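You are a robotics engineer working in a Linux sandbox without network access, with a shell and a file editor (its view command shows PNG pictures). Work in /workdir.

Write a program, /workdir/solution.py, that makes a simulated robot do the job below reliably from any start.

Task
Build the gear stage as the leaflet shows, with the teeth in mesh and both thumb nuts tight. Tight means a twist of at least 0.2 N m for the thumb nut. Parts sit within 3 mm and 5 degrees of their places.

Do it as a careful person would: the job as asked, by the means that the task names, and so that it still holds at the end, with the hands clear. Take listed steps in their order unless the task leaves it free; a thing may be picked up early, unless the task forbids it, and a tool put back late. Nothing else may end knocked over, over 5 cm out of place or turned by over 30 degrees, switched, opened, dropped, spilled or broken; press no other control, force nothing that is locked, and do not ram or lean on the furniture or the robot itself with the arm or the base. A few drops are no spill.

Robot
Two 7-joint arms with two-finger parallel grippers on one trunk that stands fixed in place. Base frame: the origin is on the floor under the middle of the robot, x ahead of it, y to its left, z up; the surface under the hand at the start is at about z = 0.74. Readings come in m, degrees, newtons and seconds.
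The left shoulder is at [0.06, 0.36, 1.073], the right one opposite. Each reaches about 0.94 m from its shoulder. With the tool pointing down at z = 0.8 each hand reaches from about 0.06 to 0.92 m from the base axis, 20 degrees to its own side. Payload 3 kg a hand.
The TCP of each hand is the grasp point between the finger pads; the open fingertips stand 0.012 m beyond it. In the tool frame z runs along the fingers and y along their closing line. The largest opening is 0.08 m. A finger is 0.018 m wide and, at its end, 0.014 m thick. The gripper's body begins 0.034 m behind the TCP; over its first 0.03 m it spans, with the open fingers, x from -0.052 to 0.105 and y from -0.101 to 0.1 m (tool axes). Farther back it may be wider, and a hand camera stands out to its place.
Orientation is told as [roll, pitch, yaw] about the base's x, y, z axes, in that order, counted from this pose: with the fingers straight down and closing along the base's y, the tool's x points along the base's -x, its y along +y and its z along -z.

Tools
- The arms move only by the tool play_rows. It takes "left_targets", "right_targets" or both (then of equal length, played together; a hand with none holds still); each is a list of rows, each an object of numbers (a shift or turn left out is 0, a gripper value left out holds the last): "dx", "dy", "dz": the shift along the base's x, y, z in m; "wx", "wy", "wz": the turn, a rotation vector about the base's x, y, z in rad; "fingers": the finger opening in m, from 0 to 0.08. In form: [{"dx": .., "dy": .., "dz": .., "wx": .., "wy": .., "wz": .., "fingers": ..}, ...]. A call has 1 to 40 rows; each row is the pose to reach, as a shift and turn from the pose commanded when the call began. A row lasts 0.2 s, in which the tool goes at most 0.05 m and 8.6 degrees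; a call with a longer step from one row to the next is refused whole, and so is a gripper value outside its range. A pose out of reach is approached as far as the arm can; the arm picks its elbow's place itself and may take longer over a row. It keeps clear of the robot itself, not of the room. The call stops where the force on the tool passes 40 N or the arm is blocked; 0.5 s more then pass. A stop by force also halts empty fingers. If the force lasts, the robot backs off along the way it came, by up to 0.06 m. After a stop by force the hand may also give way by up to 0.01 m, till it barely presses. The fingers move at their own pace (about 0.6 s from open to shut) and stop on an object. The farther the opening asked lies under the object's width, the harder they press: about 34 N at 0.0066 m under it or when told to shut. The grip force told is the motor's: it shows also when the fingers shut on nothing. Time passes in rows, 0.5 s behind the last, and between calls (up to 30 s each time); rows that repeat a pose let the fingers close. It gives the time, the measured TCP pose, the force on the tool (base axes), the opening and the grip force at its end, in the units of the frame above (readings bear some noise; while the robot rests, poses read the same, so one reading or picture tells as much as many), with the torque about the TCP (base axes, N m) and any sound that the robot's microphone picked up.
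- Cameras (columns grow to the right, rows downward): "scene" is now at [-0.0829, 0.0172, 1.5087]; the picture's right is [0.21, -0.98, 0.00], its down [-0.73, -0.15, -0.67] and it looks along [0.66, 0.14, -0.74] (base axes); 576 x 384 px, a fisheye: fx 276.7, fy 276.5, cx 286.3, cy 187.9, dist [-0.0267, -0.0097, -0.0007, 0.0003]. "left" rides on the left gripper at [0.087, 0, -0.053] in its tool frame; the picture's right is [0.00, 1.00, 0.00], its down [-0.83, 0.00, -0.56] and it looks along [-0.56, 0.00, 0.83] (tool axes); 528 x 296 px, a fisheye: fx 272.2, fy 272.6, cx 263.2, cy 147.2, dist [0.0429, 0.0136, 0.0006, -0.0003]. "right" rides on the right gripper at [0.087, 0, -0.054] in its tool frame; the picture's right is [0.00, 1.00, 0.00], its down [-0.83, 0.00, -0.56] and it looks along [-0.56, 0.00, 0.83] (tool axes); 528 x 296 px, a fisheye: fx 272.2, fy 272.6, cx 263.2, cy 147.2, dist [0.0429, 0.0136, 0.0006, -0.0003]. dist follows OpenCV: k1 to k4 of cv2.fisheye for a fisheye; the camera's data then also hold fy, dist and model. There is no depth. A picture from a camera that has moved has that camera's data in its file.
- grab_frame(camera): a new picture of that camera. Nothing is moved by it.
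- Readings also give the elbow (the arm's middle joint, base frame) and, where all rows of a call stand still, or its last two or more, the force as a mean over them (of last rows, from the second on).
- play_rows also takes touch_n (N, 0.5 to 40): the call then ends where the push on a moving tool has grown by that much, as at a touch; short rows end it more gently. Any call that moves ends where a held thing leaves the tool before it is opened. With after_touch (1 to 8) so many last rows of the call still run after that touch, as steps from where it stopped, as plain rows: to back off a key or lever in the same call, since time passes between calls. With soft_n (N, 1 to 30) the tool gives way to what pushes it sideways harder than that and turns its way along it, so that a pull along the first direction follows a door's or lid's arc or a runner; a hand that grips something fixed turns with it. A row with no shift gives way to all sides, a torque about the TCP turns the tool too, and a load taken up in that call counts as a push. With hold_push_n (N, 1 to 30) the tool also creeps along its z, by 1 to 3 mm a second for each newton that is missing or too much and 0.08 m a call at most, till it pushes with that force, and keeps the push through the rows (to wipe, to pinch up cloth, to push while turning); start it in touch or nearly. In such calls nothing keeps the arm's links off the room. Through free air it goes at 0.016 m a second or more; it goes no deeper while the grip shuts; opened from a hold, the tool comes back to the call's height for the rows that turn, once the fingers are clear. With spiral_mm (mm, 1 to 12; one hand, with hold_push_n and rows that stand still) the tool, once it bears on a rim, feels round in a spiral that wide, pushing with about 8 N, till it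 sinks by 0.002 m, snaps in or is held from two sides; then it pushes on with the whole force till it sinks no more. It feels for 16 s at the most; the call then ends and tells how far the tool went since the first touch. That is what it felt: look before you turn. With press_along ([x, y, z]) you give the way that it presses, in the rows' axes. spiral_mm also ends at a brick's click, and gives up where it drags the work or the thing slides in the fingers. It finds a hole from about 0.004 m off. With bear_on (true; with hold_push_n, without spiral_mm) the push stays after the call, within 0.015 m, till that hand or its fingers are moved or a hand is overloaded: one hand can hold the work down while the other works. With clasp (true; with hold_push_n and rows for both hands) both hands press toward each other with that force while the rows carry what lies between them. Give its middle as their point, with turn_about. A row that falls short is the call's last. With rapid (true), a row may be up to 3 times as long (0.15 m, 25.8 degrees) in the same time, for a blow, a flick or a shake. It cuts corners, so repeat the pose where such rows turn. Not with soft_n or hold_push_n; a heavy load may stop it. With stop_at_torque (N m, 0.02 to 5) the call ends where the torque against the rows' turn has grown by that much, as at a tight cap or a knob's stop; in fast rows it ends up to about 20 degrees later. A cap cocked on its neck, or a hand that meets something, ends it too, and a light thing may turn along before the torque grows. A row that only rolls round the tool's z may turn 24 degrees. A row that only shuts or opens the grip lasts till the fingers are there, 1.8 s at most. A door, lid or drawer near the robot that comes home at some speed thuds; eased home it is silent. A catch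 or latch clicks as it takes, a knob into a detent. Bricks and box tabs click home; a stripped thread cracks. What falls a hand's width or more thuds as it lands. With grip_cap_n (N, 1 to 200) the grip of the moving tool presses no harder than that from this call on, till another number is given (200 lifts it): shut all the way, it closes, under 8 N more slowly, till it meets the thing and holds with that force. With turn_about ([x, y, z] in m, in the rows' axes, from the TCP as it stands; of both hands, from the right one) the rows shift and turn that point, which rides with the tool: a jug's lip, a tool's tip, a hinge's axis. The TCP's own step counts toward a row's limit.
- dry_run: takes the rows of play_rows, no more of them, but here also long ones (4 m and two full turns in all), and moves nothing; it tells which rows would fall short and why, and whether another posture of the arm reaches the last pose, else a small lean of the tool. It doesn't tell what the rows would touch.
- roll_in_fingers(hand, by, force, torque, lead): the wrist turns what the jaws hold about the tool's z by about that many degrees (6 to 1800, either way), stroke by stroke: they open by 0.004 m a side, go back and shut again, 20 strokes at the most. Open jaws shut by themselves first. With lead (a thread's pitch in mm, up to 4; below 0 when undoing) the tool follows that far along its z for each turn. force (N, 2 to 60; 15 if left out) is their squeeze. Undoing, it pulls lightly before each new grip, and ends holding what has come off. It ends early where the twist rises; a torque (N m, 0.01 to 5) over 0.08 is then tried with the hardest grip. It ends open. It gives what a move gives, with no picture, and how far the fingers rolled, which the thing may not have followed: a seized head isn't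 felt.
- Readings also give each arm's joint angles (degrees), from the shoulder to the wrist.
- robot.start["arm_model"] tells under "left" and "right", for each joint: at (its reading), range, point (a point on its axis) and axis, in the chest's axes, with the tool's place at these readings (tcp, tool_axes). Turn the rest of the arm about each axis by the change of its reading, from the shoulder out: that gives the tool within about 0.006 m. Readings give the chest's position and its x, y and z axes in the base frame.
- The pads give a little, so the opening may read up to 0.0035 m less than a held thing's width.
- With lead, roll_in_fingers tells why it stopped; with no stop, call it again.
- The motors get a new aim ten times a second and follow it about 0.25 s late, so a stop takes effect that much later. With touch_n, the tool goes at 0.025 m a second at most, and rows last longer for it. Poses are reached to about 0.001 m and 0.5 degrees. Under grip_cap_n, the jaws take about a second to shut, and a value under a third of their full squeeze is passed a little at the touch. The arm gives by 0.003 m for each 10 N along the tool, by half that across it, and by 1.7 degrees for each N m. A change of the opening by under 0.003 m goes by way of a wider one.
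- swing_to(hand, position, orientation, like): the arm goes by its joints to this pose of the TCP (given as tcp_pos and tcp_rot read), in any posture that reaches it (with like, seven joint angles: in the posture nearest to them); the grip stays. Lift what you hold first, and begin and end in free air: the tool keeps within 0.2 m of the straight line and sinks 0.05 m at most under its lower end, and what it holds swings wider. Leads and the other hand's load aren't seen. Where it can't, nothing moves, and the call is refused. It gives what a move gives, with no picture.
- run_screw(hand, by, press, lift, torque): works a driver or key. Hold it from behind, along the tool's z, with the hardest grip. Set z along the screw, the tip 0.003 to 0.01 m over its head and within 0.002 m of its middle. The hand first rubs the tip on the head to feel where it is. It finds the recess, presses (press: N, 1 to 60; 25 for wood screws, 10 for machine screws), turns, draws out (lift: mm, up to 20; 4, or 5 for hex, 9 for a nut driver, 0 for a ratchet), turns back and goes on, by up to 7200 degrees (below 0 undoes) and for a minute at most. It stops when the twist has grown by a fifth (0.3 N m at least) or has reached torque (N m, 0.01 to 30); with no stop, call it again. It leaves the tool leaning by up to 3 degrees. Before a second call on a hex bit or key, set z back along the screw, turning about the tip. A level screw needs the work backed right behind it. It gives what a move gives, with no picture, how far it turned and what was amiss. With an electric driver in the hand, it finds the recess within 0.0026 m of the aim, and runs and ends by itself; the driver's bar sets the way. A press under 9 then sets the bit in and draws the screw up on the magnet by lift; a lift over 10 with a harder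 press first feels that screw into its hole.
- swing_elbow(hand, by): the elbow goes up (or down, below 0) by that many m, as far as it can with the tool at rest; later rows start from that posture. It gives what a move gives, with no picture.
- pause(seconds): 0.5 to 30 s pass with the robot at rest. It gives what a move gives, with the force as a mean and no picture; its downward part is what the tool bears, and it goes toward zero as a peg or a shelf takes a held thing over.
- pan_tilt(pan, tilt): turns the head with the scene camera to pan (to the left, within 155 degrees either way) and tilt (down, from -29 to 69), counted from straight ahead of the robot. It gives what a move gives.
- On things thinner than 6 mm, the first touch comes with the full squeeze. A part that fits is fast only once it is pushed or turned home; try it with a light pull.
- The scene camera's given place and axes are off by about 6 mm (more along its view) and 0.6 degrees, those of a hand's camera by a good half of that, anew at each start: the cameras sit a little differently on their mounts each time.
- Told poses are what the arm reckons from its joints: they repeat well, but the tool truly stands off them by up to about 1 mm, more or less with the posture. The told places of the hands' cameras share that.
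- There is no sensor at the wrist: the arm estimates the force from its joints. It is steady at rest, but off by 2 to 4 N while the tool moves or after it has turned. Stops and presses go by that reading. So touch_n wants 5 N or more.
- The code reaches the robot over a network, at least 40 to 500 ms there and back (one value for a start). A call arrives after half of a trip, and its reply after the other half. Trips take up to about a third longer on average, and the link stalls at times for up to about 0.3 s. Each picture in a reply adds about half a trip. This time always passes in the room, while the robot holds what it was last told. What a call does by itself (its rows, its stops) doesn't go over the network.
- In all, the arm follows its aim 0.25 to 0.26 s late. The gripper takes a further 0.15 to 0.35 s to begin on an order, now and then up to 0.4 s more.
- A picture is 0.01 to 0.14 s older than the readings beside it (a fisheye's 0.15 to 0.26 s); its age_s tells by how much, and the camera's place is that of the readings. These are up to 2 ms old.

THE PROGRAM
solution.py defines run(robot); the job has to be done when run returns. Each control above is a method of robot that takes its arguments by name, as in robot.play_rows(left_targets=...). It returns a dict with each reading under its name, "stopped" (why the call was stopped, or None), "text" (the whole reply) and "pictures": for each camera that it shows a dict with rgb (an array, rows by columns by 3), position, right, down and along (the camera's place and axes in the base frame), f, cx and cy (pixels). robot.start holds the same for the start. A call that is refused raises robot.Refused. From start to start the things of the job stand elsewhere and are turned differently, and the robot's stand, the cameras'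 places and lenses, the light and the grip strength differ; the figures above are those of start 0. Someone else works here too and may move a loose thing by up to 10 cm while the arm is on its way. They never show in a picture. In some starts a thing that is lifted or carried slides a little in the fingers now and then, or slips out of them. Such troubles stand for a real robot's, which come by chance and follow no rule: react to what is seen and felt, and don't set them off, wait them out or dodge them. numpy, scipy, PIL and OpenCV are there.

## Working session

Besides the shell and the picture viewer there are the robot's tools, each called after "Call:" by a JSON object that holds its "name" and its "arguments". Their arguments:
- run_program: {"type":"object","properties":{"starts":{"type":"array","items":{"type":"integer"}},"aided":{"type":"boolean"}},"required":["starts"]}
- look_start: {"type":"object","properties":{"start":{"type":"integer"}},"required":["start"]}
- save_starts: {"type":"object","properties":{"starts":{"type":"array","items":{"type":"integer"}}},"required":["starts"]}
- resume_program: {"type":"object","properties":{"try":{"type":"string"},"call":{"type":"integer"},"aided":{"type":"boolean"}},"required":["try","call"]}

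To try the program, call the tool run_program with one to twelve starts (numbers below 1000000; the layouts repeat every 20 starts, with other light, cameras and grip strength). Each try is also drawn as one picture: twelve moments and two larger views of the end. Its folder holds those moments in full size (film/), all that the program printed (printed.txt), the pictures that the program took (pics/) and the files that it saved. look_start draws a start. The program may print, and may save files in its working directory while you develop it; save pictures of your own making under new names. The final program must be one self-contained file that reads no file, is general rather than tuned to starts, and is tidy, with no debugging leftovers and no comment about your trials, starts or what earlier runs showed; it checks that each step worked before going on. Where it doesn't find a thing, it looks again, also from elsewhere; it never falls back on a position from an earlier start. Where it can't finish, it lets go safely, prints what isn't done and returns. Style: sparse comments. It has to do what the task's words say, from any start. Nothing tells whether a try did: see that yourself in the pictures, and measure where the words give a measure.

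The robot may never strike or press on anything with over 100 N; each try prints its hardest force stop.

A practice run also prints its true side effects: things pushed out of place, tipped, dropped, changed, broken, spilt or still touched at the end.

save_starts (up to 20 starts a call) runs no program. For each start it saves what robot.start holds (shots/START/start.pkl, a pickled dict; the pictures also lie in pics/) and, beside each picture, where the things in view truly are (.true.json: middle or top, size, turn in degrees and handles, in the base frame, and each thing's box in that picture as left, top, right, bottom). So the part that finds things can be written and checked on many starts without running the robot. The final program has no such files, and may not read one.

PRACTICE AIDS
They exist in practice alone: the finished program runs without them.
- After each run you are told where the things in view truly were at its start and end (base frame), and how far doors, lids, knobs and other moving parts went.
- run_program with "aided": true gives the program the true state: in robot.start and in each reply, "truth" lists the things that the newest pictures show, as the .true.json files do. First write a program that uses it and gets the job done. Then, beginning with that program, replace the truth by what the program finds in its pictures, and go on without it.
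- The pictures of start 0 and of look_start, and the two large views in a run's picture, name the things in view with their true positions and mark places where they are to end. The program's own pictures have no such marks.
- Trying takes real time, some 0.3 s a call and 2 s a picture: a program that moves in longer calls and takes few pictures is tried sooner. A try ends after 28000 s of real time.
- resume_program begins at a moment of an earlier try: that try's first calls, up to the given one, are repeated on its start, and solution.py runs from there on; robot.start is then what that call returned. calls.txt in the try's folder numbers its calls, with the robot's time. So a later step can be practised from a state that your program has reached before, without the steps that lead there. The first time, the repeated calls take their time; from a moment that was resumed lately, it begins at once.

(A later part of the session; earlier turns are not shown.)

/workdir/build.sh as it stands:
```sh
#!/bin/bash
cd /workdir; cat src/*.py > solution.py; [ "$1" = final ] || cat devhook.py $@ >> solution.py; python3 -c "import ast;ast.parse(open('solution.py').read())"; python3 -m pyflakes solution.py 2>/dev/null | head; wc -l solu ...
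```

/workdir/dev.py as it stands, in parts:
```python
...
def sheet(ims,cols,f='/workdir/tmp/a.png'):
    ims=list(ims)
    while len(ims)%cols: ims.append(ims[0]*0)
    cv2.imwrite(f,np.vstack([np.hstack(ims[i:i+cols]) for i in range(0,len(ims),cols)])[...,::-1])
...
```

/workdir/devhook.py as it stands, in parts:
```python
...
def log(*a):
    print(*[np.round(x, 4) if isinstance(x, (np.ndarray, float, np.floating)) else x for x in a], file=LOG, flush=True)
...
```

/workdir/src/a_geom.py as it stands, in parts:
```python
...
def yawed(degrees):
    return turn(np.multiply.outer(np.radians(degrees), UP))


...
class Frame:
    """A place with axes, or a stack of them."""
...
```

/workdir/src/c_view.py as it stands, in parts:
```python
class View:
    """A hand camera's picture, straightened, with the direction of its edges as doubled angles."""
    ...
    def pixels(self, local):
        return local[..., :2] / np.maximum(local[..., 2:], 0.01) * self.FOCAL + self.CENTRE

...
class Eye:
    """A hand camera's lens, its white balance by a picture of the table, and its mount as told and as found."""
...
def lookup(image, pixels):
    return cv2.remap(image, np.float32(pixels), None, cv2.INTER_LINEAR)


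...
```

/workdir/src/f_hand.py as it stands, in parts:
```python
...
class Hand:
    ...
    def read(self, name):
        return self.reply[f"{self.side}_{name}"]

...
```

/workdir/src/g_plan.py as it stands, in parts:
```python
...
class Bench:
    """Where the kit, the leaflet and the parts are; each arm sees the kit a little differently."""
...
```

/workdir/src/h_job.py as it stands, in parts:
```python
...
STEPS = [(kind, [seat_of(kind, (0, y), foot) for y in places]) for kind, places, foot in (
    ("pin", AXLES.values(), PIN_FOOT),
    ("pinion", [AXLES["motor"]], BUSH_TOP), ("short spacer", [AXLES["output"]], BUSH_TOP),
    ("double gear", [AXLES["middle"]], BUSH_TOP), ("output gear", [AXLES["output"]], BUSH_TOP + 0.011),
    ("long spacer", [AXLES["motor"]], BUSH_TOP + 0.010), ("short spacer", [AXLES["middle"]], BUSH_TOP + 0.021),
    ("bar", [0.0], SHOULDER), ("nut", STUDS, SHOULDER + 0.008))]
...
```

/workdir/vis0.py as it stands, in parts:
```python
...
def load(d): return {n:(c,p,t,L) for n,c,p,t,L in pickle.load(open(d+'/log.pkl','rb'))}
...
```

```bash
cd /workdir && python3 - <<'EOF'
p='src/c_view.py'; s=open(p).read()
s=s.replace('''    return cv2.remap(image, np.float32(pixels), None, cv2.INTER_LINEAR)
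''','''    """The image's values at a table of pixel positions; OpenCV takes only so many columns at once."""
    blocks = np.array_split(np.float32(pixels), pixels.shape[1] // 32000 + 1, axis=1)
    return np.concatenate([cv2.remap(image, block, None, cv2.INTER_LINEAR) for block in blocks], axis=1)
''')
open(p,'w').write(s)
EOF
./build.sh; grep -v "^   #" runs/015_start5/log.txt | grep -v "^SCAN\|^      \|CHOOSE" | cut -c1-150 | tail -n +5 | awk '/^TURN_NUT/{printf "%s ", $3; next} {print}'; grep -c "by" runs/015_start5/log.txt; grep "spiral\|'by'" runs/015_start5/log.txt | cut -c1-330
```

```text
1630 solution.py
ATTEMPT pin t 63.6
FIT_STANDING pin 2 0.4844 [-0.1018 -0.0909 -0.1579] err [-0.1  0.1 -0.2] tilt 0 cpu 0.1
FIT_STANDING pin 1 0.4487 [ 0.0273 -0.1958 -0.4272] err [-0.1 -0.1 -0.6] tilt 0 cpu 0.0
FIT_HELD pin 0.3879 [0.0625 0.     0.3635] tip 0.3 err [-0.7  0.3 -0.8] tilt 0 cpu 0.1
KIT 0.6063 0.5563 [-0.0201 -0.3476  0.    ] 0.1244
FIT_STANDING pin 1 0.4982 [ 0.2086 -0.4509 -1.2625] err [ 0.2 -0.3 -1.3] tilt 0 cpu 0.1
DONE pin
ATTEMPT pin t 109.2
FIT_STANDING pin 2 0.5246 [ 0.0686 -0.1006 -0.7866] err [ 0.   0.1 -0.8] tilt 0 cpu 0.1
FIT_STANDING pin 1 0.4832 [-1.164   0.0175 -1.5836] err [-1.1  0.1 -2.4] tilt 0 cpu 0.0
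FIT_HELD pin 0.5375 [ 0.2876  0.     -1.2623] tip 0.6 err [0.3 0.5 0.3] tilt 0 cpu 0.1
KIT 0.417 0.3678 [ 0.5225 -0.3234  0.    ] -0.2808
FIT_STANDING pin 1 0.5426 [-0.0364 -0.2756 -0.7165] err [-0.  -0.2 -0.7] tilt 0 cpu 0.1
DONE pin
ATTEMPT pin t 136.0
FIT_STANDING pin 2 0.4905 [-0.0846 -0.336  -0.518 ] err [-0.1 -0.2 -0.5] tilt 0 cpu 0.1
FIT_STANDING pin 1 0.433 [ 0.6329 -0.5473 -1.1372] err [ 0.5 -0.7 -1.7] tilt 0 cpu 0.0
FIT_HELD pin 0.3376 [ 0.319   0.     -0.5333] tip 0.7 err [-0.   0.7 -0.2] tilt 0 cpu 0.1
KIT 0.578 0.5244 [0.2619 0.1815 0.    ] -0.0011
FIT_STANDING pin 1 0.5502 [-0.1061 -0.4724 -0.4219] err [-0.1 -0.4 -0.4] tilt 0 cpu 0.1
DONE pin
ATTEMPT pinion t 164.6
FIT_STANDING pinion 1 0.4384 [ 0.0779  0.0727 -0.6076] err [ 0.1  0.6 -0.6] tilt 0 cpu 0.0
AGAIN pinion
ATTEMPT pinion t 196.9
FIT_STANDING pinion 1 0.5311 [ 0.6324  0.0333 -0.517 ] err [ 0.8  0.2 -0.5] tilt 0 cpu 0.1
FIT_HELD pinion 0.4218 [ 0.1935  0.     -0.1105] tip 0.3 err [-0.   0.8 -0.5] tilt 0 cpu 0.1
KIT 0.507 0.4542 [ 0.1915 -0.4966  0.    ] 0.1408
FIT_STANDING pinion 1 0.2585 [ 0.5255 -0.0247 -1.1137] err [ 0.5  0.1 -1.1] tilt 0 cpu 0.1
DONE pinion
ATTEMPT short spacer t 225.8
FIT_STANDING short spacer 1 0.6136 [-0.103   0.1861 -1.8433] err [-0.   0.3 -1.3] tilt 0 cpu 0.0
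FIT_HELD short spacer 0.3542 [-0.0915  0.      1.0315] tip 0.0 err [ 0.6  0.3 -1.4] tilt 0 cpu 0.1
KIT 0.6004 0.5903 [0.1021 0.0591 0.    ] 0.0028
FIT_STANDING short spacer 1 0.1955 [-0.2932  0.5197 -0.931 ] err [-0.3  0.6 -0.4] tilt 0 cpu 0.1
DONE short spacer
ATTEMPT double gear t 256.2
FIT_STANDING double gear 1 0.5461 [0.7518 0.7131 0.6198] err [0.7 0.8 1.1] tilt 0 cpu 0.1
FIT_HELD double gear 0.3071 [0.2691 0.     0.5795] tip 0.3 err [-0.1  0.3 -0.1] tilt 0 cpu 0.2
KIT 0.5191 0.4591 [ 0.2659 -0.4565  0.    ] 0.1471
FIT_STANDING double gear 1 0.4392 [0.2698 0.8846 0.8812] err [0.3 1.  1.4] tilt 0 cpu 0.1
DONE double gear
ATTEMPT output gear t 288.3
FIT_STANDING output gear 1 0.4585 [ 0.0383 -0.661  -0.1965] err [-0.3 -1.   0.3] tilt 0 cpu 0.1
FIT_HELD output gear 0.2423 [0.0431 0.     0.394 ] tip 0.0 err [ 0.1 -1.1  0. ] tilt 0 cpu 0.2
KIT 0.577 0.4324 [0.7944 0.672  0.    ] -0.1828
FIT_STANDING output gear 1 0.4023 [-0.1033 -0.3732  0.1887] err [-0.4 -1.6  0.7] tilt 0 cpu 0.1
DONE output gear
ATTEMPT long spacer t 325.9
FIT_STANDING long spacer 1 0.6061 [ 0.4255  0.1011 -1.9229] err [ 0.4 -0.3 -1.9] tilt 0 cpu 0.0
FIT_HELD long spacer 0.2718 [-0.1426  0.     -0.172 ] tip 0.1 err [-0.2 -0.6 -1.4] tilt 0 cpu 0.1
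KIT 0.58 0.5617 [ 0.1029 -0.0801  0.    ] -0.0646
FIT_STANDING long spacer 1 0.2495 [-0.2159  0.1241 -1.0085] err [-0.3 -0.1 -1. ] tilt 0 cpu 0.1
DONE long spacer
ATTEMPT short spacer t 355.8
FIT_STANDING short spacer 1 0.4845 [ 0.4143 -0.3757 -0.4466] err [ 0.4 -0.4  0.1] tilt 0 cpu 0.0
FIT_HELD short spacer 0.2531 [-0.0454  0.      0.2157] tip 0.0 err [-0.4 -0.4 -1. ] tilt 0 cpu 0.1
KIT 0.5293 0.4593 [0.002  0.0426 0.    ] 0.308
FIT_STANDING short spacer 1 0.3819 [-0.7591  0.174  -1.8371] err [-1.  -0.  -1.3] tilt 0 cpu 0.1
DONE short spacer
ATTEMPT bar t 383.2
FIT_STANDING bar 1 0.6133 [-0.6033 -0.2897  0.2418] err [-0.5 -0.9  0.2] tilt 0 cpu 0.0
FIT_HELD bar 0.5731 [ 0.7665  0.     -0.8146] tip 0.4 err [-0.5 -1.1  1. ] tilt 0 cpu 0.1
KIT 0.5425 0.5176 [0.0985 0.8757 0.    ] -0.2521
FIT_HELD bar 0.62 [-0.2266  0.      0.1446] tip 0.2 err [ 0.1 -1.5  0.4] tilt 0 cpu 0.1
FIT_STANDING bar 1 0.5434 [-0.2294  0.2929 -0.2721] err [-0.4 -0.9 -0.3] tilt 0 cpu 0.1
DONE bar
ATTEMPT nut t 428.6
FIT_STANDING nut 1 0.4298 [ 0.0401 -0.113  -1.1469] err [ 0.1 -0.4 -1.1] tilt 0 cpu 0.0
FIT_HELD nut 0.3713 [-0.0199  0.     -1.1596] tip 0.0 err [-0.7 -0.4  0.9] tilt 0 cpu 0.1
KIT 0.6171 0.5837 [0.2677 0.4539 0.    ] 0.0147
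0.06 0.04 0.08 -0.11 0.02 -0.09 0.09 -0.07 0.09 -0.04 -0.01 0.05 0.09 0.18 0.14 0.12 0.27 FIT_STANDING nut 1 0.4195 [-1.1897 -0.6458 -1.5143] err [ 0.4 -0.9 -1.5] tilt 0 cpu 0.1
DONE nut
ATTEMPT nut t 591.2
FIT_STANDING nut 1 0.4314 [-0.2733  0.1571 -0.5702] err [-0.1  0.5 -0.6] tilt 0 cpu 0.1
FIT_HELD nut 0.3885 [0.1438 0.     0.3863] tip 0.0 err [ 0.1  0.4 -0.2] tilt 0 cpu 0.2
KIT 0.5557 0.4786 [ 0.0086 -0.6464  0.    ] 0.1398
0.04 0.06 -0.04 0.11 -0.06 -0.15 0.09 -0.03 -0.03 -0.02 -0.02 0.01 -0.03 0.08 0.22 0.16 0.24 FIT_STANDING nut 1 0.4317 [ 0.2694  1.0798 -0.3231] err [ 0.3  0.2 -0.3] tilt 0 cpu 0.1
DONE nut
17
   #98 t190 l {'hand': 'left', 'by': 0.15} [0.4552, 0.2182, 0.8259] [-0.2, -21.8, -89.8] 0.0301 [0.7, -0.7, 0.1] q3 52.2 left hand out of reach, approached as far as the arm can: row 1
   #162 t318 r {'hand': 'right', 'by': 0.15} [0.405, -0.0221, 0.8664] [-0.3, -0.1, 89.9] 0.0224 [0.2, -0.7, -0.8] q3 35.8 right hand out of reach, approached as far as the arm can: row 1
   #215 t424 r {'hold_push_n': 10, 'spiral_mm': 4, 'press_along': [0, 0, -1]} [0.4058, 0.02, 0.8192] [-0.2, 0.6, 89.8] 0.0276 [-0.9, -3.6, 9.0] q3 27.6 the right tool went since the first touch: [0.0004, 0.0, -0.0006]
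   #313 t620 l {'hand': 'left', 'by': 0.15} [0.4051, 0.1083, 0.8697] [0.1, -0.1, -89.8] 0.0248 [-0.8, -0.1, 0.4] q3 75.6 left hand out of reach, approached as far as the arm can: row 1
   #388 t770 l {'hand': 'left', 'by': 0.15} [0.4202, 0.6206, 1.0404] [0.0, -0.1, 0.0] 0.0371 [-3.1, -2.0, 0.8] q3 124.1 left hand out of reach, approached as far as the arm can: row 1
```

View /workdir/runs/015_start5/film.png

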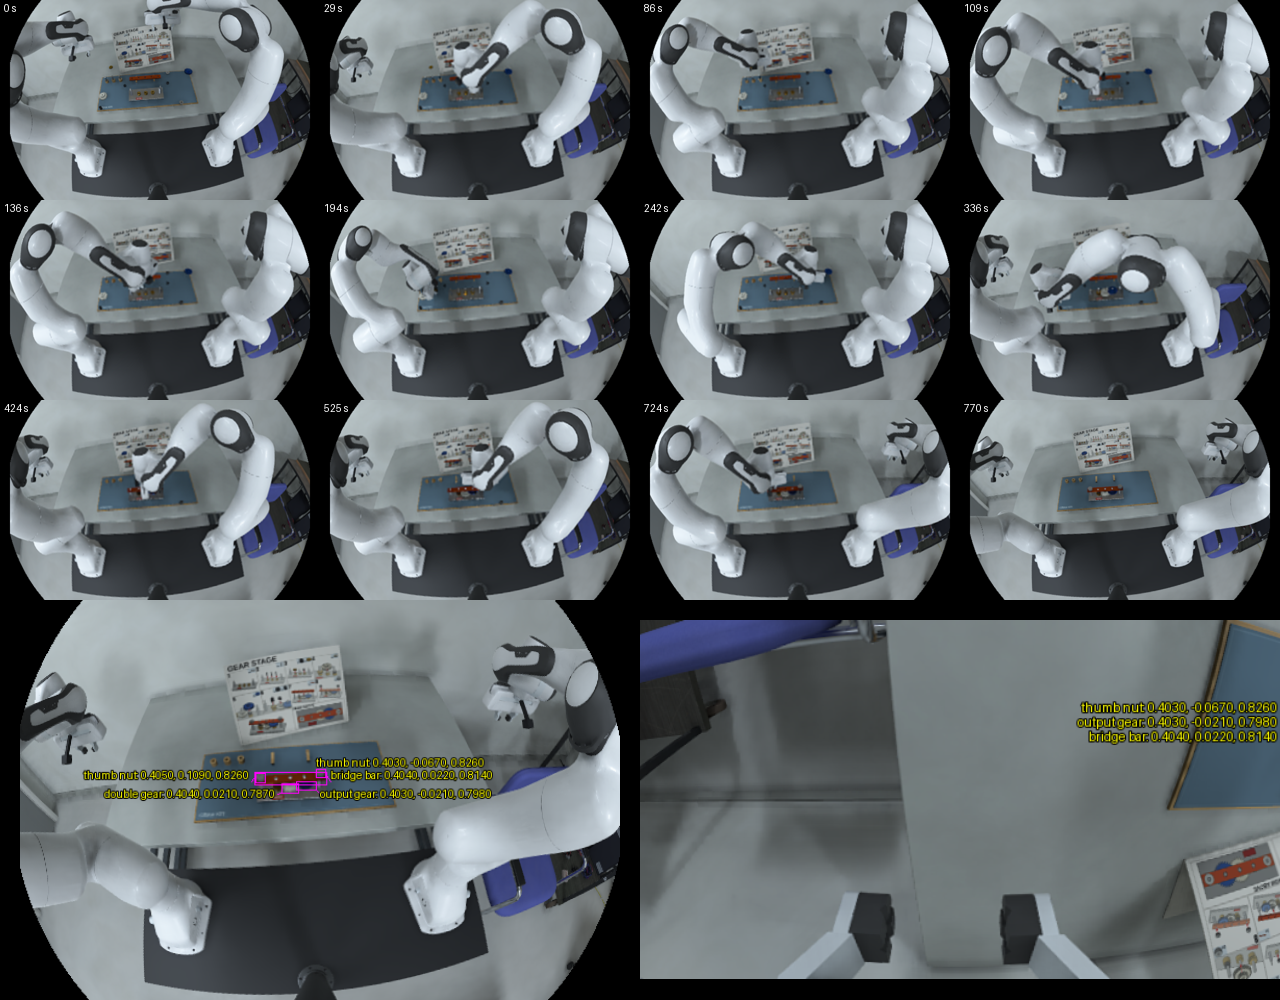

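Call:
{"name": "run_program", "arguments": {"starts": [26,40,41,42,51,55], "aided": true}}

```text
start 26: the program ran to its end; ended at 746 s after 449 calls; force stops 0; side effects: none; picture: runs/016_start26/film.png
truly, at the start (base frame, m): axle pin middle [0.59, 0.04, 0.778], turned -90.0 degrees; axle pin middle [0.59, 0.09, 0.778], turned -90.0 degrees; axle pin middle [0.59, 0.14, 0.778], turned -90.0 degrees; brass pinion middle [0.42, 0.193, 0.753], turned 136.0 degrees; double gear middle [0.669, 0.169, 0.755], turned -41.0 degrees; output gear middle [0.478, -0.364, 0.759], turned -46.0 degrees; short spacer middle [0.386, -0.063, 0.754], turned 54.0 degrees; short spacer middle [0.539, -0.234, 0.754], turned 158.0 degrees; long spacer middle [0.674, -0.028, 0.748], turned -91.0 degrees; bridge bar middle [0.585, -0.13, 0.765], turned -90.0 degrees; thumb nut middle [0.637, -0.35, 0.757], turned -7.0 degrees; thumb nut middle [0.354, -0.267, 0.75], turned 46.0 degrees; gear plate middle [0.455, -0.13, 0.79], turned -90.0 degrees; gear kit board middle [0.505, -0.13, 0.754], turned -90.0 degrees; gear stage leaflet middle [0.821, -0.133, 0.873], turned -83.0 degrees
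truly, at the end (base frame, m): axle pin middle [0.455, -0.088, 0.792], turned -91.0 degrees; axle pin middle [0.454, -0.13, 0.792], turned -120.0 degrees; axle pin middle [0.454, -0.172, 0.792], turned -175.0 degrees; brass pinion middle [0.455, -0.088, 0.782], turned 129.0 degrees; double gear middle [0.454, -0.13, 0.787], turned -97.0 degrees; output gear middle [0.454, -0.172, 0.798], turned -24.0 degrees; short spacer middle [0.454, -0.13, 0.803], turned 175.0 degrees; long spacer middle [0.454, -0.087, 0.798], turned -25.0 degrees; bridge bar middle [0.454, -0.129, 0.814], turned -91.0 degrees; thumb nut middle [0.453, -0.218, 0.826], turned -27.0 degrees; thumb nut middle [0.455, -0.042, 0.826], turned 9.0 degrees
output gear: the output gear is not in the fingers
The gear stage is built.
t 746 calls 449 pics 77 cpu 62 mem 534

start 40: the program ran to its end; ended at 722 s after 432 calls; force stops 0; side effects: none; picture: runs/016_start40/film.png
truly, at the start (base frame, m): axle pin middle [0.54, 0.14, 0.778], turned -90.0 degrees; axle pin middle [0.54, 0.19, 0.778], turned -90.0 degrees; axle pin middle [0.54, 0.24, 0.778], turned -90.0 degrees; brass pinion middle [0.351, 0.28, 0.754], turned 139.0 degrees; double gear middle [0.421, 0.201, 0.759], turned 89.0 degrees; output gear middle [0.307, -0.209, 0.758], turned -9.0 degrees; short spacer middle [0.282, -0.028, 0.745], turned 114.0 degrees; short spacer middle [0.613, -0.109, 0.745], turned -48.0 degrees; long spacer middle [0.506, 0.152, 0.76], turned -91.0 degrees; bridge bar middle [0.535, -0.03, 0.765], turned -90.0 degrees; thumb nut middle [0.545, -0.168, 0.757], turned 46.0 degrees; thumb nut middle [0.46, -0.336, 0.757], turned 81.0 degrees; gear stage leaflet middle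 [0.737, -0.019, 0.873], turned -90.0 degrees; gear kit board middle [0.455, -0.03, 0.754], turned -90.0 degrees; gear plate middle [0.405, -0.03, 0.79], turned -90.0 degrees
truly, at the end (base frame, m): axle pin middle [0.404, 0.013, 0.792], turned -92.0 degrees; axle pin middle [0.404, -0.029, 0.792], turned -115.0 degrees; axle pin middle [0.403, -0.072, 0.792], turned -90.0 degrees; double gear middle [0.404, -0.03, 0.787], turned 79.0 degrees; output gear middle [0.403, -0.072, 0.798], turned -72.0 degrees; bridge bar middle [0.404, -0.03, 0.814], turned -91.0 degrees; thumb nut middle [0.402, -0.117, 0.826], turned 24.0 degrees; thumb nut middle [0.405, 0.059, 0.826], turned 57.0 degrees
The gear stage is built.
t 722 calls 432 pics 72 cpu 56 mem 531

start 41: the program ran to its end; ended at 350 s after 166 calls; force stops 0; side effects: none; picture: runs/016_start41/film.png
truly, at the start (base frame, m): axle pin middle [0.54, 0.09, 0.778], turned -90.0 degrees; axle pin middle [0.54, 0.14, 0.778], turned -90.0 degrees; axle pin middle [0.54, 0.19, 0.778], turned -90.0 degrees; brass pinion middle [0.581, -0.124, 0.754], turned 164.0 degrees; double gear middle [0.528, 0.335, 0.75], turned 57.0 degrees; output gear middle [0.311, -0.374, 0.759], turned 25.0 degrees; short spacer middle [0.644, -0.318, 0.745], turned -13.0 degrees; short spacer middle [0.543, 0.055, 0.754], turned 39.0 degrees; long spacer middle [0.446, 0.083, 0.76], turned -54.0 degrees; bridge bar middle [0.535, -0.08, 0.765], turned -90.0 degrees; thumb nut middle [0.54, -0.221, 0.757], turned -173.0 degrees; thumb nut middle [0.281, -0.128, 0.748], turned -47.0 degrees; gear stage leaflet middle [0.739, -0.045, 0.873], turned -87.0 degrees; gear kit board middle [0.455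, -0.08, 0.754], turned -90.0 degrees; gear plate middle [0.405, -0.08, 0.79], turned -90.0 degrees
truly, at the end (base frame, m): axle pin middle [0.405, -0.038, 0.792], turned -90.0 degrees; axle pin middle [0.405, -0.08, 0.792], turned -120.0 degrees; axle pin middle [0.405, -0.123, 0.792], turned -101.0 degrees; brass pinion middle [0.405, -0.038, 0.782], turned 103.0 degrees; double gear middle [0.405, -0.08, 0.787], turned 72.0 degrees; output gear middle [0.311, -0.374, 0.759], turned 25.0 degrees; short spacer middle [0.644, -0.318, 0.745], turned -13.0 degrees; short spacer middle [0.405, -0.123, 0.782], turned -66.0 degrees; long spacer middle [0.446, 0.083, 0.76], turned -54.0 degrees; bridge bar middle [0.535, -0.08, 0.765], turned -90.0 degrees; thumb nut middle [0.54, -0.221, 0.757], turned -173.0 degrees; thumb nut middle [0.281, -0.128, 0.748], turned -47.0 degrees
pin: the pin is not in the fingers
the way was not free (out of reach)
output gear: the lift was stopped (out of reach)
output gear: the lift was stopped (out of reach)
output gear: the lift was stopped (out of reach)
output gear: the lift was stopped (out of reach)
output gear: the lift was stopped (out of reach)
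output gear: the lift was stopped (out of reach)
output gear: the lift was stopped (out of reach)
output gear: the lift was stopped (out of reach)
output gear: the lift was stopped (out of reach)
output gear: the lift was stopped (out of reach)
Stopped: the output gear would not go in its place. Not in place: output gear, long spacer, short spacer, bar, nut, nut.
the lift was stopped (out of reach)
t 349 calls 166 pics 47 cpu 45 mem 512

start 42: the program ran to its end; ended at 458 s after 202 calls; force stops 0; side effects: none; picture: runs/016_start42/film.png
truly, at the start (base frame, m): axle pin middle [0.69, 0.19, 0.778], turned -90.0 degrees; axle pin middle [0.69, 0.24, 0.778], turned -90.0 degrees; axle pin middle [0.69, 0.29, 0.778], turned -90.0 degrees; brass pinion middle [0.748, -0.056, 0.753], turned -104.0 degrees; double gear middle [0.612, 0.286, 0.759], turned 33.0 degrees; output gear middle [0.482, -0.211, 0.759], turned -40.0 degrees; short spacer middle [0.62, -0.291, 0.754], turned 81.0 degrees; short spacer middle [0.468, -0.005, 0.754], turned -24.0 degrees; long spacer middle [0.735, 0.336, 0.76], turned -17.0 degrees; bridge bar middle [0.685, 0.02, 0.765], turned -90.0 degrees; thumb nut middle [0.741, -0.179, 0.757], turned 175.0 degrees; thumb nut middle [0.456, -0.093, 0.752], turned -95.0 degrees; gear plate middle [0.555, 0.02, 0.79], turned -90.0 degrees; gear stage leaflet middle [0.913, 0.087, 0.873], turned -79.0 degrees; gear kit board middle [0.605, 0.02, 0.754], turned -90.0 degrees
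truly, at the end (base frame, m): axle pin middle [0.555, 0.062, 0.792], turned -90.0 degrees; axle pin middle [0.555, 0.02, 0.792], turned -135.0 degrees; axle pin middle [0.642, 0.061, 0.754], turned 76.0 degrees; brass pinion middle [0.748, -0.056, 0.753], turned -104.0 degrees; double gear middle [0.612, 0.286, 0.759], turned 33.0 degrees; output gear middle [0.482, -0.211, 0.759], turned -40.0 degrees; short spacer middle [0.62, -0.291, 0.754], turned 81.0 degrees; short spacer middle [0.468, -0.005, 0.754], turned -24.0 degrees; long spacer middle [0.735, 0.336, 0.76], turned -17.0 degrees; bridge bar middle [0.687, 0.02, 0.765], turned -91.0 degrees; thumb nut middle [0.741, -0.179, 0.757], turned 175.0 degrees; thumb nut middle [0.456, -0.093, 0.752], turned -95.0 degrees
pin: the pin is not in the fingers
pin: the left hand cannot grip it where it lies
pin: the right hand cannot grip it where it lies
pin: the right hand cannot grip it where it lies
pin: the left hand cannot grip it where it lies
pin: the pin is not in the fingers
pin: the pin is not in the fingers
pin: the left hand cannot grip it where it lies
pin: the right hand cannot grip it where it lies
pin: the right hand cannot grip it where it lies
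Stopped: the pin would not go in its place. Not in place: pin, pinion, short spacer, double gear, output gear, long spacer, short spacer, bar, nut, nut.
t 458 calls 202 pics 74 cpu 135 mem 525

start 51: the program ran to its end; ended at 709 s after 420 calls; force stops 0; side effects: none; picture: runs/016_start51/film.png
truly, at the start (base frame, m): axle pin middle [0.69, 0.19, 0.778], turned -90.0 degrees; axle pin middle [0.69, 0.24, 0.778], turned -90.0 degrees; axle pin middle [0.69, 0.29, 0.778], turned -90.0 degrees; brass pinion middle [0.621, 0.333, 0.754], turned 25.0 degrees; double gear middle [0.468, 0.051, 0.759], turned 86.0 degrees; output gear middle [0.679, -0.151, 0.759], turned -56.0 degrees; short spacer middle [0.607, -0.285, 0.754], turned 23.0 degrees; short spacer middle [0.436, -0.045, 0.745], turned -91.0 degrees; long spacer middle [0.765, -0.035, 0.748], turned -90.0 degrees; bridge bar middle [0.685, 0.02, 0.765], turned -90.0 degrees; thumb nut middle [0.701, -0.24, 0.757], turned 91.0 degrees; thumb nut middle [0.564, -0.339, 0.748], turned -149.0 degrees; gear plate middle [0.555, 0.02, 0.79], turned -90.0 degrees; gear kit board middle [0.605, 0.02, 0.754], turned -90.0 degrees; gear stage leaflet middle [0.91, 0.008, 0.873], turned -83.0 degrees
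truly, at the end (base frame, m): axle pin middle [0.555, 0.063, 0.792], turned -91.0 degrees; axle pin middle [0.554, 0.02, 0.792], turned -135.0 degrees; axle pin middle [0.553, -0.022, 0.792], turned -80.0 degrees; brass pinion middle [0.555, 0.062, 0.782], turned 5.0 degrees; double gear middle [0.554, 0.02, 0.787], turned 55.0 degrees; output gear middle [0.554, -0.022, 0.798], turned -49.0 degrees; short spacer middle [0.554, 0.02, 0.803], turned 36.0 degrees; short spacer middle [0.554, -0.022, 0.782], turned -75.0 degrees; long spacer middle [0.555, 0.062, 0.798], turned -145.0 degrees; bridge bar middle [0.555, 0.021, 0.814], turned -91.0 degrees; thumb nut middle [0.555, 0.108, 0.826], turned 72.0 degrees; thumb nut middle [0.553, -0.068, 0.826], turned -171.0 degrees
pinion: it is not seen in its place
The gear stage is built.
t 709 calls 420 pics 81 cpu 58 mem 528

start 55: the program ran to its end; ended at 808 s after 462 calls; force stops 0; side effects: none; picture: runs/016_start55/film.png
truly, at the start (base frame, m): axle pin middle [0.54, 0.09, 0.778], turned -90.0 degrees; axle pin middle [0.54, 0.14, 0.778], turned -90.0 degrees; axle pin middle [0.54, 0.19, 0.778], turned -90.0 degrees; brass pinion middle [0.504, -0.163, 0.754], turned 110.0 degrees; double gear middle [0.709, 0.231, 0.75], turned 153.0 degrees; output gear middle [0.3, -0.257, 0.756], turned -16.0 degrees; short spacer middle [0.611, -0.32, 0.748], turned 86.0 degrees; short spacer middle [0.618, -0.148, 0.745], turned -152.0 degrees; long spacer middle [0.306, -0.08, 0.751], turned -7.0 degrees; bridge bar middle [0.535, -0.08, 0.765], turned -90.0 degrees; thumb nut middle [0.38, -0.399, 0.757], turned -126.0 degrees; thumb nut middle [0.581, -0.415, 0.753], turned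 17.0 degrees; gear plate middle [0.405, -0.08, 0.79], turned -90.0 degrees; gear kit board middle [0.455, -0.08, 0.754], turned -90.0 degrees; gear stage leaflet middle [0.774, -0.121, 0.873], turned -91.0 degrees
truly, at the end (base frame, m): axle pin middle [0.404, -0.037, 0.792], turned -89.0 degrees; axle pin middle [0.404, -0.079, 0.792], turned -120.0 degrees; axle pin middle [0.403, -0.122, 0.792], turned -91.0 degrees; brass pinion middle [0.404, -0.037, 0.782], turned 156.0 degrees; double gear middle [0.403, -0.08, 0.787], turned 158.0 degrees; output gear middle [0.403, -0.122, 0.798], turned -75.0 degrees; short spacer middle [0.404, -0.08, 0.803], turned 110.0 degrees; long spacer middle [0.404, -0.037, 0.798], turned -9.0 degrees; bridge bar middle [0.404, -0.079, 0.814], turned -91.0 degrees; thumb nut middle [0.402, -0.168, 0.826], turned -149.0 degrees; thumb nut middle [0.405, 0.008, 0.826], turned -124.0 degrees
The gear stage is built.
t 808 calls 462 pics 75 cpu 60 mem 521
```

```bash
cd /workdir
n=$(grep -n "ATTEMPT output gear" runs/016_start41/log.txt | head -1 | cut -d: -f1); sed -n "$((n-3)),$((n+22))p" runs/016_start41/log.txt | cut -c1-300; python3 - <<'EOF'
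import pickle
P,M=pickle.load(open('/workdir/runs/016_start41/log.pkl','rb'))
for p in P[-3:]:
    print(p[0],p[1],{k:v for k,v in p[4].items() if k.startswith('right') and ('joint' in k or 'elbow' in k or 'tcp' in k)})
d=pickle.load(open('/workdir/shots/1/start.pkl','rb')); print(d['arm_model']['right']['range'])
EOF
```

```text
   #149 pic 45 left
FIT_STANDING double gear 1 0.3687 [0.2145 0.6306 0.1946] err [-0.   0.4  0.7] tilt 0 cpu 0.1
DONE double gear
ATTEMPT output gear t 319.1
   #150 t323 l  [0.3203, -0.3355, 0.8465] [0.1, 0.1, -105.1] 0.08 [-1.5, 0.8, 0.9] q3 36.6 
   #151 pic 46 left
   #152 t328 l  [0.2879, -0.3488, 0.8465] [0.2, 0.1, -52.3] 0.08 [-2.1, -1.4, 2.7] q3 76.6 left hand out of reach, approached as far as the arm can: row 8 (row 8: the arm would meet the other arm; short by 0.005 m and 8.0 degrees)
   #153 t329 l  [0.2879, -0.3487, 0.8465] [0.2, 0.1, -52.4] 0.08 [-2.1, -1.2, 2.4] q3 76.6 left hand out of reach, approached as far as the arm can: row 1 (row 1: the arm would meet the other arm; short by 0.018 m and 0.0 degrees)
TROUBLE output gear the lift was stopped (out of reach)
   #154 t330 l  [0.288, -0.3487, 0.8465] [0.2, 0.1, -52.4] 0.08 [-1.6, -1.1, 2.4] q3 76.6 left hand out of reach, approached as far as the arm can: row 1 (row 1: the arm would meet the other arm; short by 0.018 m and 0.0 degrees)
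   #155 t331 l  [0.288, -0.3487, 0.8465] [0.2, 0.1, -52.4] 0.08 [-1.7, -0.6, 2.4] q3 76.6 left hand out of reach, approached as far as the arm can: row 1 (row 1: the arm would meet the other arm; short by 0.018 m and 0.0 degrees)
   #156 t332 l  [0.288, -0.3487, 0.8465] [0.2, 0.1, -52.4] 0.08 [-1.6, -0.9, 2.7] q3 76.6 left hand out of reach, approached as far as the arm can: row 1 (row 1: the arm would meet the other arm; short by 0.018 m and 0.0 degrees)
   #157 t333 l  [0.288, -0.3487, 0.8465] [0.2, 0.1, -52.4] 0.08 [-1.5, -0.7, 2.9] q3 76.6 left hand out of reach, approached as far as the arm can: row 1 (row 1: the arm would meet the other arm; short by 0.018 m and 0.0 degrees)
   #158 t334 l  [0.288, -0.3487, 0.8465] [0.2, 0.1, -52.4] 0.08 [-1.5, -1.1, 2.9] q3 76.6 left hand out of reach, approached as far as the arm can: row 1 (row 1: the arm would meet the other arm; short by 0.018 m and 0.0 degrees)
   #159 t335 l  [0.288, -0.3487, 0.8465] [0.2, 0.1, -52.4] 0.08 [-1.6, -1.2, 2.3] q3 76.6 left hand out of reach, approached as far as the arm can: row 1 (row 1: the arm would meet the other arm; short by 0.018 m and 0.0 degrees)
   #160 t336 l  [0.288, -0.3487, 0.8465] [0.2, 0.1, -52.4] 0.08 [-2.1, -1.3, 2.1] q3 76.6 left hand out of reach, approached as far as the arm can: row 1 (row 1: the arm would meet the other arm; short by 0.018 m and 0.0 degrees)
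   #161 t338 l  [0.288, -0.3487, 0.8465] [0.2, 0.1, -52.4] 0.08 [-2.0, -1.6, 1.9] q3 76.6 left hand out of reach, approached as far as the arm can: row 1 (row 1: the arm would meet the other arm; short by 0.018 m and 0.0 degrees)
   #162 t339 l  [0.288, -0.3487, 0.8465] [0.2, 0.1, -52.4] 0.08 [-1.8, -1.8, 1.9] q3 76.6 left hand out of reach, approached as far as the arm can: row 1 (row 1: the arm would meet the other arm; short by 0.018 m and 0.0 degrees)
   #163 t340 l  [0.288, -0.3487, 0.8465] [0.2, 0.1, -52.4] 0.08 [-1.6, -1.6, 2.0] q3 76.6 left hand out of reach, approached as far as the arm can: row 1 (row 1: the arm would meet the other arm; short by 0.018 m and 0.0 degrees)
   #164 t346 l  [0.4043, 0.5035, 1.0168] [-0.2, 0.1, -6.4] 0.08 [-2.9, -1.2, 2.8] q3 114.3 
   #165 t348 l  [0.4204, 0.6195, 1.0394] [-0.1, 0.2, -0.2] 0.08 [-3.7, -4.0, 2.4] q3 112.3 
   #166 t349 l {'hand': 'left', 'by': 0.15} [0.421, 0.619, 1.0401] [0.0, 0.2, -0.2] 0.08 [-4.6, -1.8, 2.2] q3 112.0 
144 left {'right_tcp_pos': [0.4204, -0.6202, 1.0399], 'right_tcp_rot': [-0.1, 0.0, 0.0], 'right_joint angles': [-69.4, -18.5, 32.4, 140.4, 11.7, 56.0, -45.0], 'right_elbow': [0.0888, -0.3121, 1.3951]}
149 left {'right_tcp_pos': [0.4205, -0.62, 1.0399], 'right_tcp_rot': [-0.1, 0.0, 0.0], 'right_joint angles': [-69.4, -18.5, 32.4, 140.4, 11.7, 56.0, -45.0], 'right_elbow': [0.0888, -0.3121, 1.3951]}
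151 left {'right_tcp_pos': [0.4203, -0.6202, 1.04], 'right_tcp_rot': [-0.1, 0.0, 0.0], 'right_joint angles': [-69.3, -18.5, 32.4, 140.4, 11.7, 56.0, -44.9], 'right_elbow': [0.0888, -0.3121, 1.3951]}
[[-164.0, 164.0], [-99.0, 99.0], [-164.0, 164.0], [6.0, 174.0], [-164.0, 164.0], [-33.0, 179.0], [-209.0, 119.0]]
```

```bash
cd /workdir && n=$(grep -n "ATTEMPT pin" runs/016_start42/log.txt | sed -n 3p | cut -d: -f1); tail -n +$n runs/016_start42/log.txt | grep -v " pic \|FIT_STANDING\|'by'" | cut -c1-210 | awk '/^   #/ && !/touch_n|stopped|0.0[01][0-9]* \[/ {next} {print}' | head -70
```

```text
ATTEMPT pin t 143.1
SCAN pin 
      pin 0.47 [0.6897 0.2898 0.7775] lean 0 err [-0.3 -0.2 -0.5] tilt 0 cpu 0.6
CHOOSE_GRASP left pin 0.0714 True [0.    0.    0.016] 0.024 [0.6897 0.2898 0.7935] [ 0.  0. 45.] cpu 0.0
   #85 t156 l {'touch_n': 8} [0.6897, 0.2896, 0.7935] [-0.2, -0.2, 45.0] 0.0242 [-0.1, -0.3, 0.8] q3 -7.4 
   #86 t157 l  [0.6897, 0.2897, 0.7935] [-0.2, -0.2, 45.0] 0.0091 [0.0, 0.1, 1.1] q3 -7.4 
   #87 t159 l  [0.6894, 0.2893, 0.8972] [-0.2, -0.2, 45.0] 0.0091 [0.3, -0.4, -0.7] q3 -9.2 
   #88 t162 l  [0.5554, -0.0233, 0.8774] [0.5, -0.4, 45.2] 0.0 [0.1, -1.4, -2.6] q3 -1.9 heard: thud | stopped in row 13 (left hand): the held thing left the tool; the commanded pose is now the measured one
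TROUBLE pin the pin is not in the fingers
   #89 t164 l  [0.5553, -0.0234, 0.8792] [0.4, -0.4, 45.2] 0.011 [-0.4, -1.1, -1.0] q3 -1.9 
SCAN pin 
      pin 0.65 [0.5177 0.0839 0.7662] lean 90 err [-37.3  21.9 -25.8] tilt 0 
      pin 0.45 [0.6403 0.0651 0.7624] lean 70 err [-1.7  4.1  8.4] tilt 90 cpu 2.3
ATTEMPT pin t 169.3
SCAN pin 
      pin 0.31 [0.5348 0.0724 0.7662] lean 90 err [-20.2  10.4 -25.8] tilt 0 cpu 0.4
CHOOSE_GRASP left pin None cpu 9.9
TROUBLE pin the left hand cannot grip it where it lies
REFIT_KIT [0.5548 0.0199 0.74  ] -0.2855 cpu 0.8
ATTEMPT pin t 206.8
SCAN pin 
      pin 0.34 [0.5359 0.064  0.7662] lean 90 err [-19.1   2.  -25.8] tilt 0 cpu 0.4
CHOOSE_GRASP right pin None cpu 8.6
TROUBLE pin the right hand cannot grip it where it lies
REFIT_KIT [0.5547 0.0201 0.74  ] -0.2008 cpu 0.7
ATTEMPT pin t 234.2
SCAN pin 
      pin 0.31 [0.536  0.0623 0.7662] lean 90 err [-19.    0.3 -25.8] tilt 0 cpu 0.4
CHOOSE_GRASP right pin None cpu 8.5
TROUBLE pin the right hand cannot grip it where it lies
REFIT_KIT [0.5552 0.0198 0.74  ] 0.1521 cpu 0.8
ATTEMPT pin t 266.7
SCAN pin 
      pin 0.29 [0.5364 0.0616 0.7662] lean 90 err [-18.6  -0.4 -25.8] tilt 0 cpu 0.5
CHOOSE_GRASP left pin None cpu 9.8
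TROUBLE pin the left hand cannot grip it where it lies
REFIT_KIT [0.5552 0.0204 0.74  ] 0.2537 cpu 0.7
ATTEMPT pin t 295.1
SCAN pin 
      pin 0.43 [0.5453 0.0758 0.821 ] lean 90 err [-9.7 13.8 29. ] tilt 0 cpu 0.5
CHOOSE_GRASP left pin 2.4394 False [0.0145 0.     0.0263] 0.024 [0.5451 0.0461 0.8253] [ 23.7569  50.0246 -69.4576] cpu 24.2
   #147 t335 l {'touch_n': 8} [0.5442, 0.046, 0.8267] [23.2, 50.0, -69.8] 0.0237 [0.5, -0.7, 0.2] q3 25.6 
TROUBLE pin the pin is not in the fingers
   #149 t338 l  [0.5443, 0.0461, 0.8267] [23.3, 50.0, -69.8] 0.011 [0.8, -0.3, 0.0] q3 25.6 
   #150 t339 l  [0.5448, 0.0462, 0.879] [23.2, 49.9, -69.9] 0.011 [0.1, 0.0, -0.6] q3 26.7 
SCAN pin 
      pin 0.55 [0.5168 0.1012 0.7662] lean 90 err [-38.2  39.2 -25.8] tilt 0 
      pin 0.52 [ 0.5169 -0.06    0.7662] lean 90 err [-38.1 -80.  -25.8] tilt 0 cpu 1.7
ATTEMPT pin t 345.8
SCAN pin 
      pin 0.34 [0.517  0.1021 0.7677] lean 77 err [-38.   40.1 -24.3] tilt 0 cpu 0.3
CHOOSE_GRASP left pin 2.1503 False [0.0209 0.     0.0158] 0.024 [0.5144 0.0789 0.7796] [ 14.7941   8.8688 -86.4529] cpu 18.2
   #161 t378 l {'touch_n': 8} [0.5139, 0.0789, 0.7811] [14.6, 8.9, -86.6] 0.024 [0.2, 0.2, -1.0] q3 28.2 
TROUBLE pin the pin is not in the fingers
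   #163 t381 l  [0.514, 0.079, 0.7811] [14.6, 8.9, -86.6] 0.011 [0.3, 0.2, -0.8] q3 28.2 
   #164 t382 l  [0.514, 0.0794, 0.877] [14.5, 8.9, -86.6] 0.011 [-0.4, -0.3, 0.2] q3 37.1 
SCAN pin 
      pin 0.47 [0.4595 0.1945 0.7452] lean 90 err [-95.5 132.5 -46.8] tilt 0 
      pin 0.39 [ 0.4644 -0.0423  0.7572] lean 75 err [-90.6 -62.3 -34.8] tilt 0 cpu 2.6
ATTEMPT pin t 388.2
SCAN pin 
      pin 0.40 [0.4577 0.2138 0.7452] lean 90 err [-97.3 151.8 -46.8] tilt 0 cpu 0.4
CHOOSE_GRASP left pin None cpu 0.1
TROUBLE pin the left hand cannot grip it where it lies
REFIT_KIT [0.555  0.0198 0.74  ] 0.2854 cpu 0.8
ATTEMPT pin t 407.1
SCAN pin 
      pin 0.39 [0.4599 0.1999 0.7452] lean 90 err [-95.1 137.9 -46.8] tilt 0 cpu 0.4
CHOOSE_GRASP right pin None cpu 0.1
TROUBLE pin the right hand cannot grip it where it lies
```

```bash
cd /workdir && ls -l --time-style=full-iso runs/016_start*/log.txt runs/016_start26/solution.py runs/015_start5/log.txt | awk '{print $7,$9}'; cat dev.py | head -80; grep -n " pic " runs/016_start42/log.txt | sed -n 28,40p | tr '\n' ' '
```

```text
04:05:46.843129662 runs/015_start5/log.txt
04:34:37.657280917 runs/016_start26/log.txt
04:08:16.968333984 runs/016_start26/solution.py
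04:32:47.673705003 runs/016_start40/log.txt
04:17:01.652661010 runs/016_start41/log.txt
04:19:43.043908108 runs/016_start42/log.txt
04:33:35.135938521 runs/016_start51/log.txt
04:36:06.300710114 runs/016_start55/log.txt
import glob,pickle,time,sys,os,json
src=''.join(open(f).read() for f in sorted(glob.glob('/workdir/src/*.py')))
exec(compile(src,'ALL','exec'),globals())
np.set_printoptions(precision=2,suppress=True,linewidth=160)
DIRS={int(d.split('start')[1]):d for d in sorted(glob.glob('/workdir/runs/008_*')+glob.glob('/workdir/runs/009_*')+glob.glob('/workdir/runs/010_*'))}
NAMES={'brass pinion':'pinion','thumb nut':'nut','axle pin':'pin','bridge bar':'bar'}
class Log:
    def __init__(s,k,mounts=True):
        s.k=k; s.L=pickle.load(open(DIRS[k]+'/log.pkl','rb')); s.eyes={}; s.c={}
        for n,side,p,t,r in s.L: s.eyes.setdefault(side,None); s.eyes[side]=s.eyes[side] or Eye(p)
        s.truth={}
        for n,side,p,t,r in s.L:
            for o in t or []:
                if o['name'] in('gear plate','gear stage leaflet'): s.truth.setdefault(o['name'],o)
        s.kit=Frame(s.truth['gear plate']['centre'][:2]+[0.74])
        lf=s.truth['gear stage leaflet']; A=yawed(lf['yaw']+90); s.leaf=Frame(np.array(lf['centre'][:2]+[0.74])-0.0965*A[:,0],A)
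        s.kits={}
        f='/workdir/tmp/cal%d.pkl'%k
        if mounts and os.path.exists(f):
            for side,(m,kit) in pickle.load(open(f,'rb')).items(): s.eyes[side].mount=Frame(*m); s.kits[side]=Frame(*kit)
    def view(s,i):
        if i not in s.c:
            n,side,p,t,r=s.L[i]; v=View(p,s.eyes[side],r[side+'_tcp_pos'],r[side+'_opening']); v.name,v.side,v.truth,v.r,v.p=n,side,t,r,p; s.c[i]=v
        return s.c[i]
    def views(s,pre,side=None): return [s.view(i) for i,l in enumerate(s.L) if l[0].startswith(pre) and side in(None,l[1])]
def draw(v,items,centre=None,half=None,z=3,camera=None):
    cam=camera or v.camera
    im=cv2.resize(v.image,None,fx=z,fy=z,interpolation=cv2.INTER_CUBIC)
    for o,f,*col in items:
        loc=cam.inverse().times(f); e=loc.inverse().pos
        sh=o.shown(e[None])[0]
        for u in (v.pixels(loc.out(o.middle[sh]))+0.5)*z-0.5:
            if np.abs(u).max()<1e4: cv2.circle(im,tuple(np.round(u*8).astype(int)),8 if z>1 else 4,col[0] if col else (0,255,0),-1,cv2.LINE_AA,3)
    if centre is not None:
        c=(v.pixels(cam.into(centre))*z).astype(int); h=int(round(half*z)); im=cv2.copyMakeBorder(im,h,h,h,h,0); c=np.clip(c,0,np.array(v.SIZE)*z-2).astype(int); im=im[c[1]:c[1]+2*h,c[0]:c[0]+2*h]
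    return np.ascontiguousarray(im[::-1,::-1])
def sheet(ims,cols,f='/workdir/tmp/a.png'):
    ims=list(ims)
    while len(ims)%cols: ims.append(ims[0]*0)
    cv2.imwrite(f,np.vstack([np.hstack(ims[i:i+cols]) for i in range(0,len(ims),cols)])[...,::-1])
def label(im,t): return cv2.putText(im,t,(3,14),0,0.45,(255,255,0),1,cv2.LINE_AA)
def ortho(v,frame,z,x0,x1,y0,y1,res):
    xs=np.arange(x1,x0,-res); ys=np.arange(y1,y0,-res)
    X=np.stack(np.broadcast_arrays(xs[:,None],ys[None,:],z),-1)
    uv=np.float32(v.pixels(v.camera.into(frame.out(X))))
    return cv2.remap(v.image,uv,None,cv2.INTER_CUBIC), lookup(v.field(0),uv)[...,3]
def gridded(im,x0,x1,y0,y1,res,step=0.01):
    o=im.copy()
    for x in np.arange(np.ceil(x0/step),np.floor(x1/step)+1):
        r=int(round((x1-x*step)/res)); cv2.line(o,(0,r),(im.shape[1],r),(0,255,0),1); cv2.putText(im,'%d'%round(x*step*1e3),(2,r-2),0,0.4,(255,255,0))
    for y in np.arange(np.ceil(y0/step),np.floor(y1/step)+1):
        c=int(round((y1-y*step)/res)); cv2.line(o,(c,0),(c,im.shape[0]),(0,255,0),1); cv2.putText(im,'%d'%round(y*step*1e3),(c+2,12),0,0.4,(255,255,0))
    return cv2.addWeighted(im,.8,o,.2,0)
def true_frame(t,kit=None):
    return Frame(t['centre'],yawed(t['yaw']))
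def scenery(G,kit,pins=False):
    return fixture_solids(kit)+ground_solids(kit)[1:]+solids_of('bar',Frame(kit.out([BAR_X,0,0.025])))+[Cylinder(kit,xy,0.005,0,0.067) for xy in HOLDERS]
def tilt_of(kind,f):
    a=float(lean_of(f.axis)); return a if 'gear' in kind or kind=='nut' else min(a,180-a)
def heldframe(v):
    if v.name.startswith('heldpin'): kind,dz='pin',0.024
    else: kind=' '.join(v.name.split()[1:-1]); dz=float(v.name.split()[-1])
    return NAMES.get(kind,kind),Frame((0,0,dz),TOOL_DOWN)
115:   #73 pic 27 left 121:   #78 pic 28 left 126:   #80 pic 29 left 128:   #82 pic 30 left 143:   #91 pic 31 left 145:   #93 pic 32 left 152:   #95 pic 33 left 154:   #97 pic 34 left 163:   #101 pic 35 right 166:   #104 pic 36 right 168:   #106 pic 37 right 172:   #108 pic 38 right 174:   #110 pic 39 right 
```

```bash
cd /workdir
cat >> dev.py <<'EOF'
class Run:
    def __init__(s,d):
        s.P,M=pickle.load(open('/workdir/runs/'+d+'/log.pkl','rb')); s.eyes={}; s.kits={}
        for n,side,p,t,r in s.P[:2]: s.eyes[side]=Eye(p)
        for side,m in zip(('right','left'),list(M.values())[-2:]): s.eyes[side].mount=Frame(*m[:2]); s.kits[side]=Frame(*m[2:])
        import re
        l=[l for l in open('/workdir/runs/'+d+'/log.txt') if l.startswith('LOCATE')][1]; v=[float(x) for x in re.findall(r'-?\d+\.\d*',l)]
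        s.leaf=Frame(v[1:4],yawed(v[4]))
    def view(s,i):
        n,side,p,t,r=s.P[i]; v=View(p,s.eyes[side],r[side+'_tcp_pos'],r[side+'_opening']); v.name,v.side,v.truth,v.r=n,side,t,r; return v
    def bench(s,side,n):
        b=Bench(s.kits[side],s.leaf); b.built=[(k,seat) for k,seats in STEPS for seat in seats][:n]; return b
EOF
cat > tmp/v.py <<'EOF'
exec(open('/workdir/dev.py').read())
R=Run('016_start42')
ims=[]
for i in (31,32):
    v=R.view(i); ims.append(cv2.resize(v.image[::-1,::-1],None,fx=1.2,fy=1.2,interpolation=cv2.INTER_CUBIC)); print([t for t in v.truth if 'pin' in t['name'] and 'axle' in t['name']])
sheet(ims,1)
EOF
python3 tmp/v.py
```

```text
[{'name': 'axle pin', 'centre': [0.555, 0.062, 0.792], 'size': [0.01, 0.01, 0.058], 'yaw': -90.0, 'tilt': 0, 'foot_top_z': [0.763, 0.821]}, {'name': 'axle pin', 'centre': [0.555, 0.02, 0.792], 'size': [0.01, 0.01, 0.058], 'yaw': -135.0, 'tilt': 0, 'foot_top_z': [0.763, 0.821]}, {'name': 'axle pin', 'centre': [0.642, 0.061, 0.754], 'size': [0.01, 0.01, 0.058], 'yaw': 76.0, 'tilt': 90, 'foot_top_z': [0.747, 0.761]}]
[{'name': 'axle pin', 'centre': [0.555, 0.062, 0.792], 'size': [0.01, 0.01, 0.058], 'yaw': -90.0, 'tilt': 0, 'foot_top_z': [0.763, 0.821]}, {'name': 'axle pin', 'centre': [0.555, 0.02, 0.792], 'size': [0.01, 0.01, 0.058], 'yaw': -135.0, 'tilt': 0, 'foot_top_z': [0.763, 0.821]}, {'name': 'axle pin', 'centre': [0.642, 0.061, 0.754], 'size': [0.01, 0.01, 0.058], 'yaw': 76.0, 'tilt': 90, 'foot_top_z': [0.747, 0.761]}]
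```

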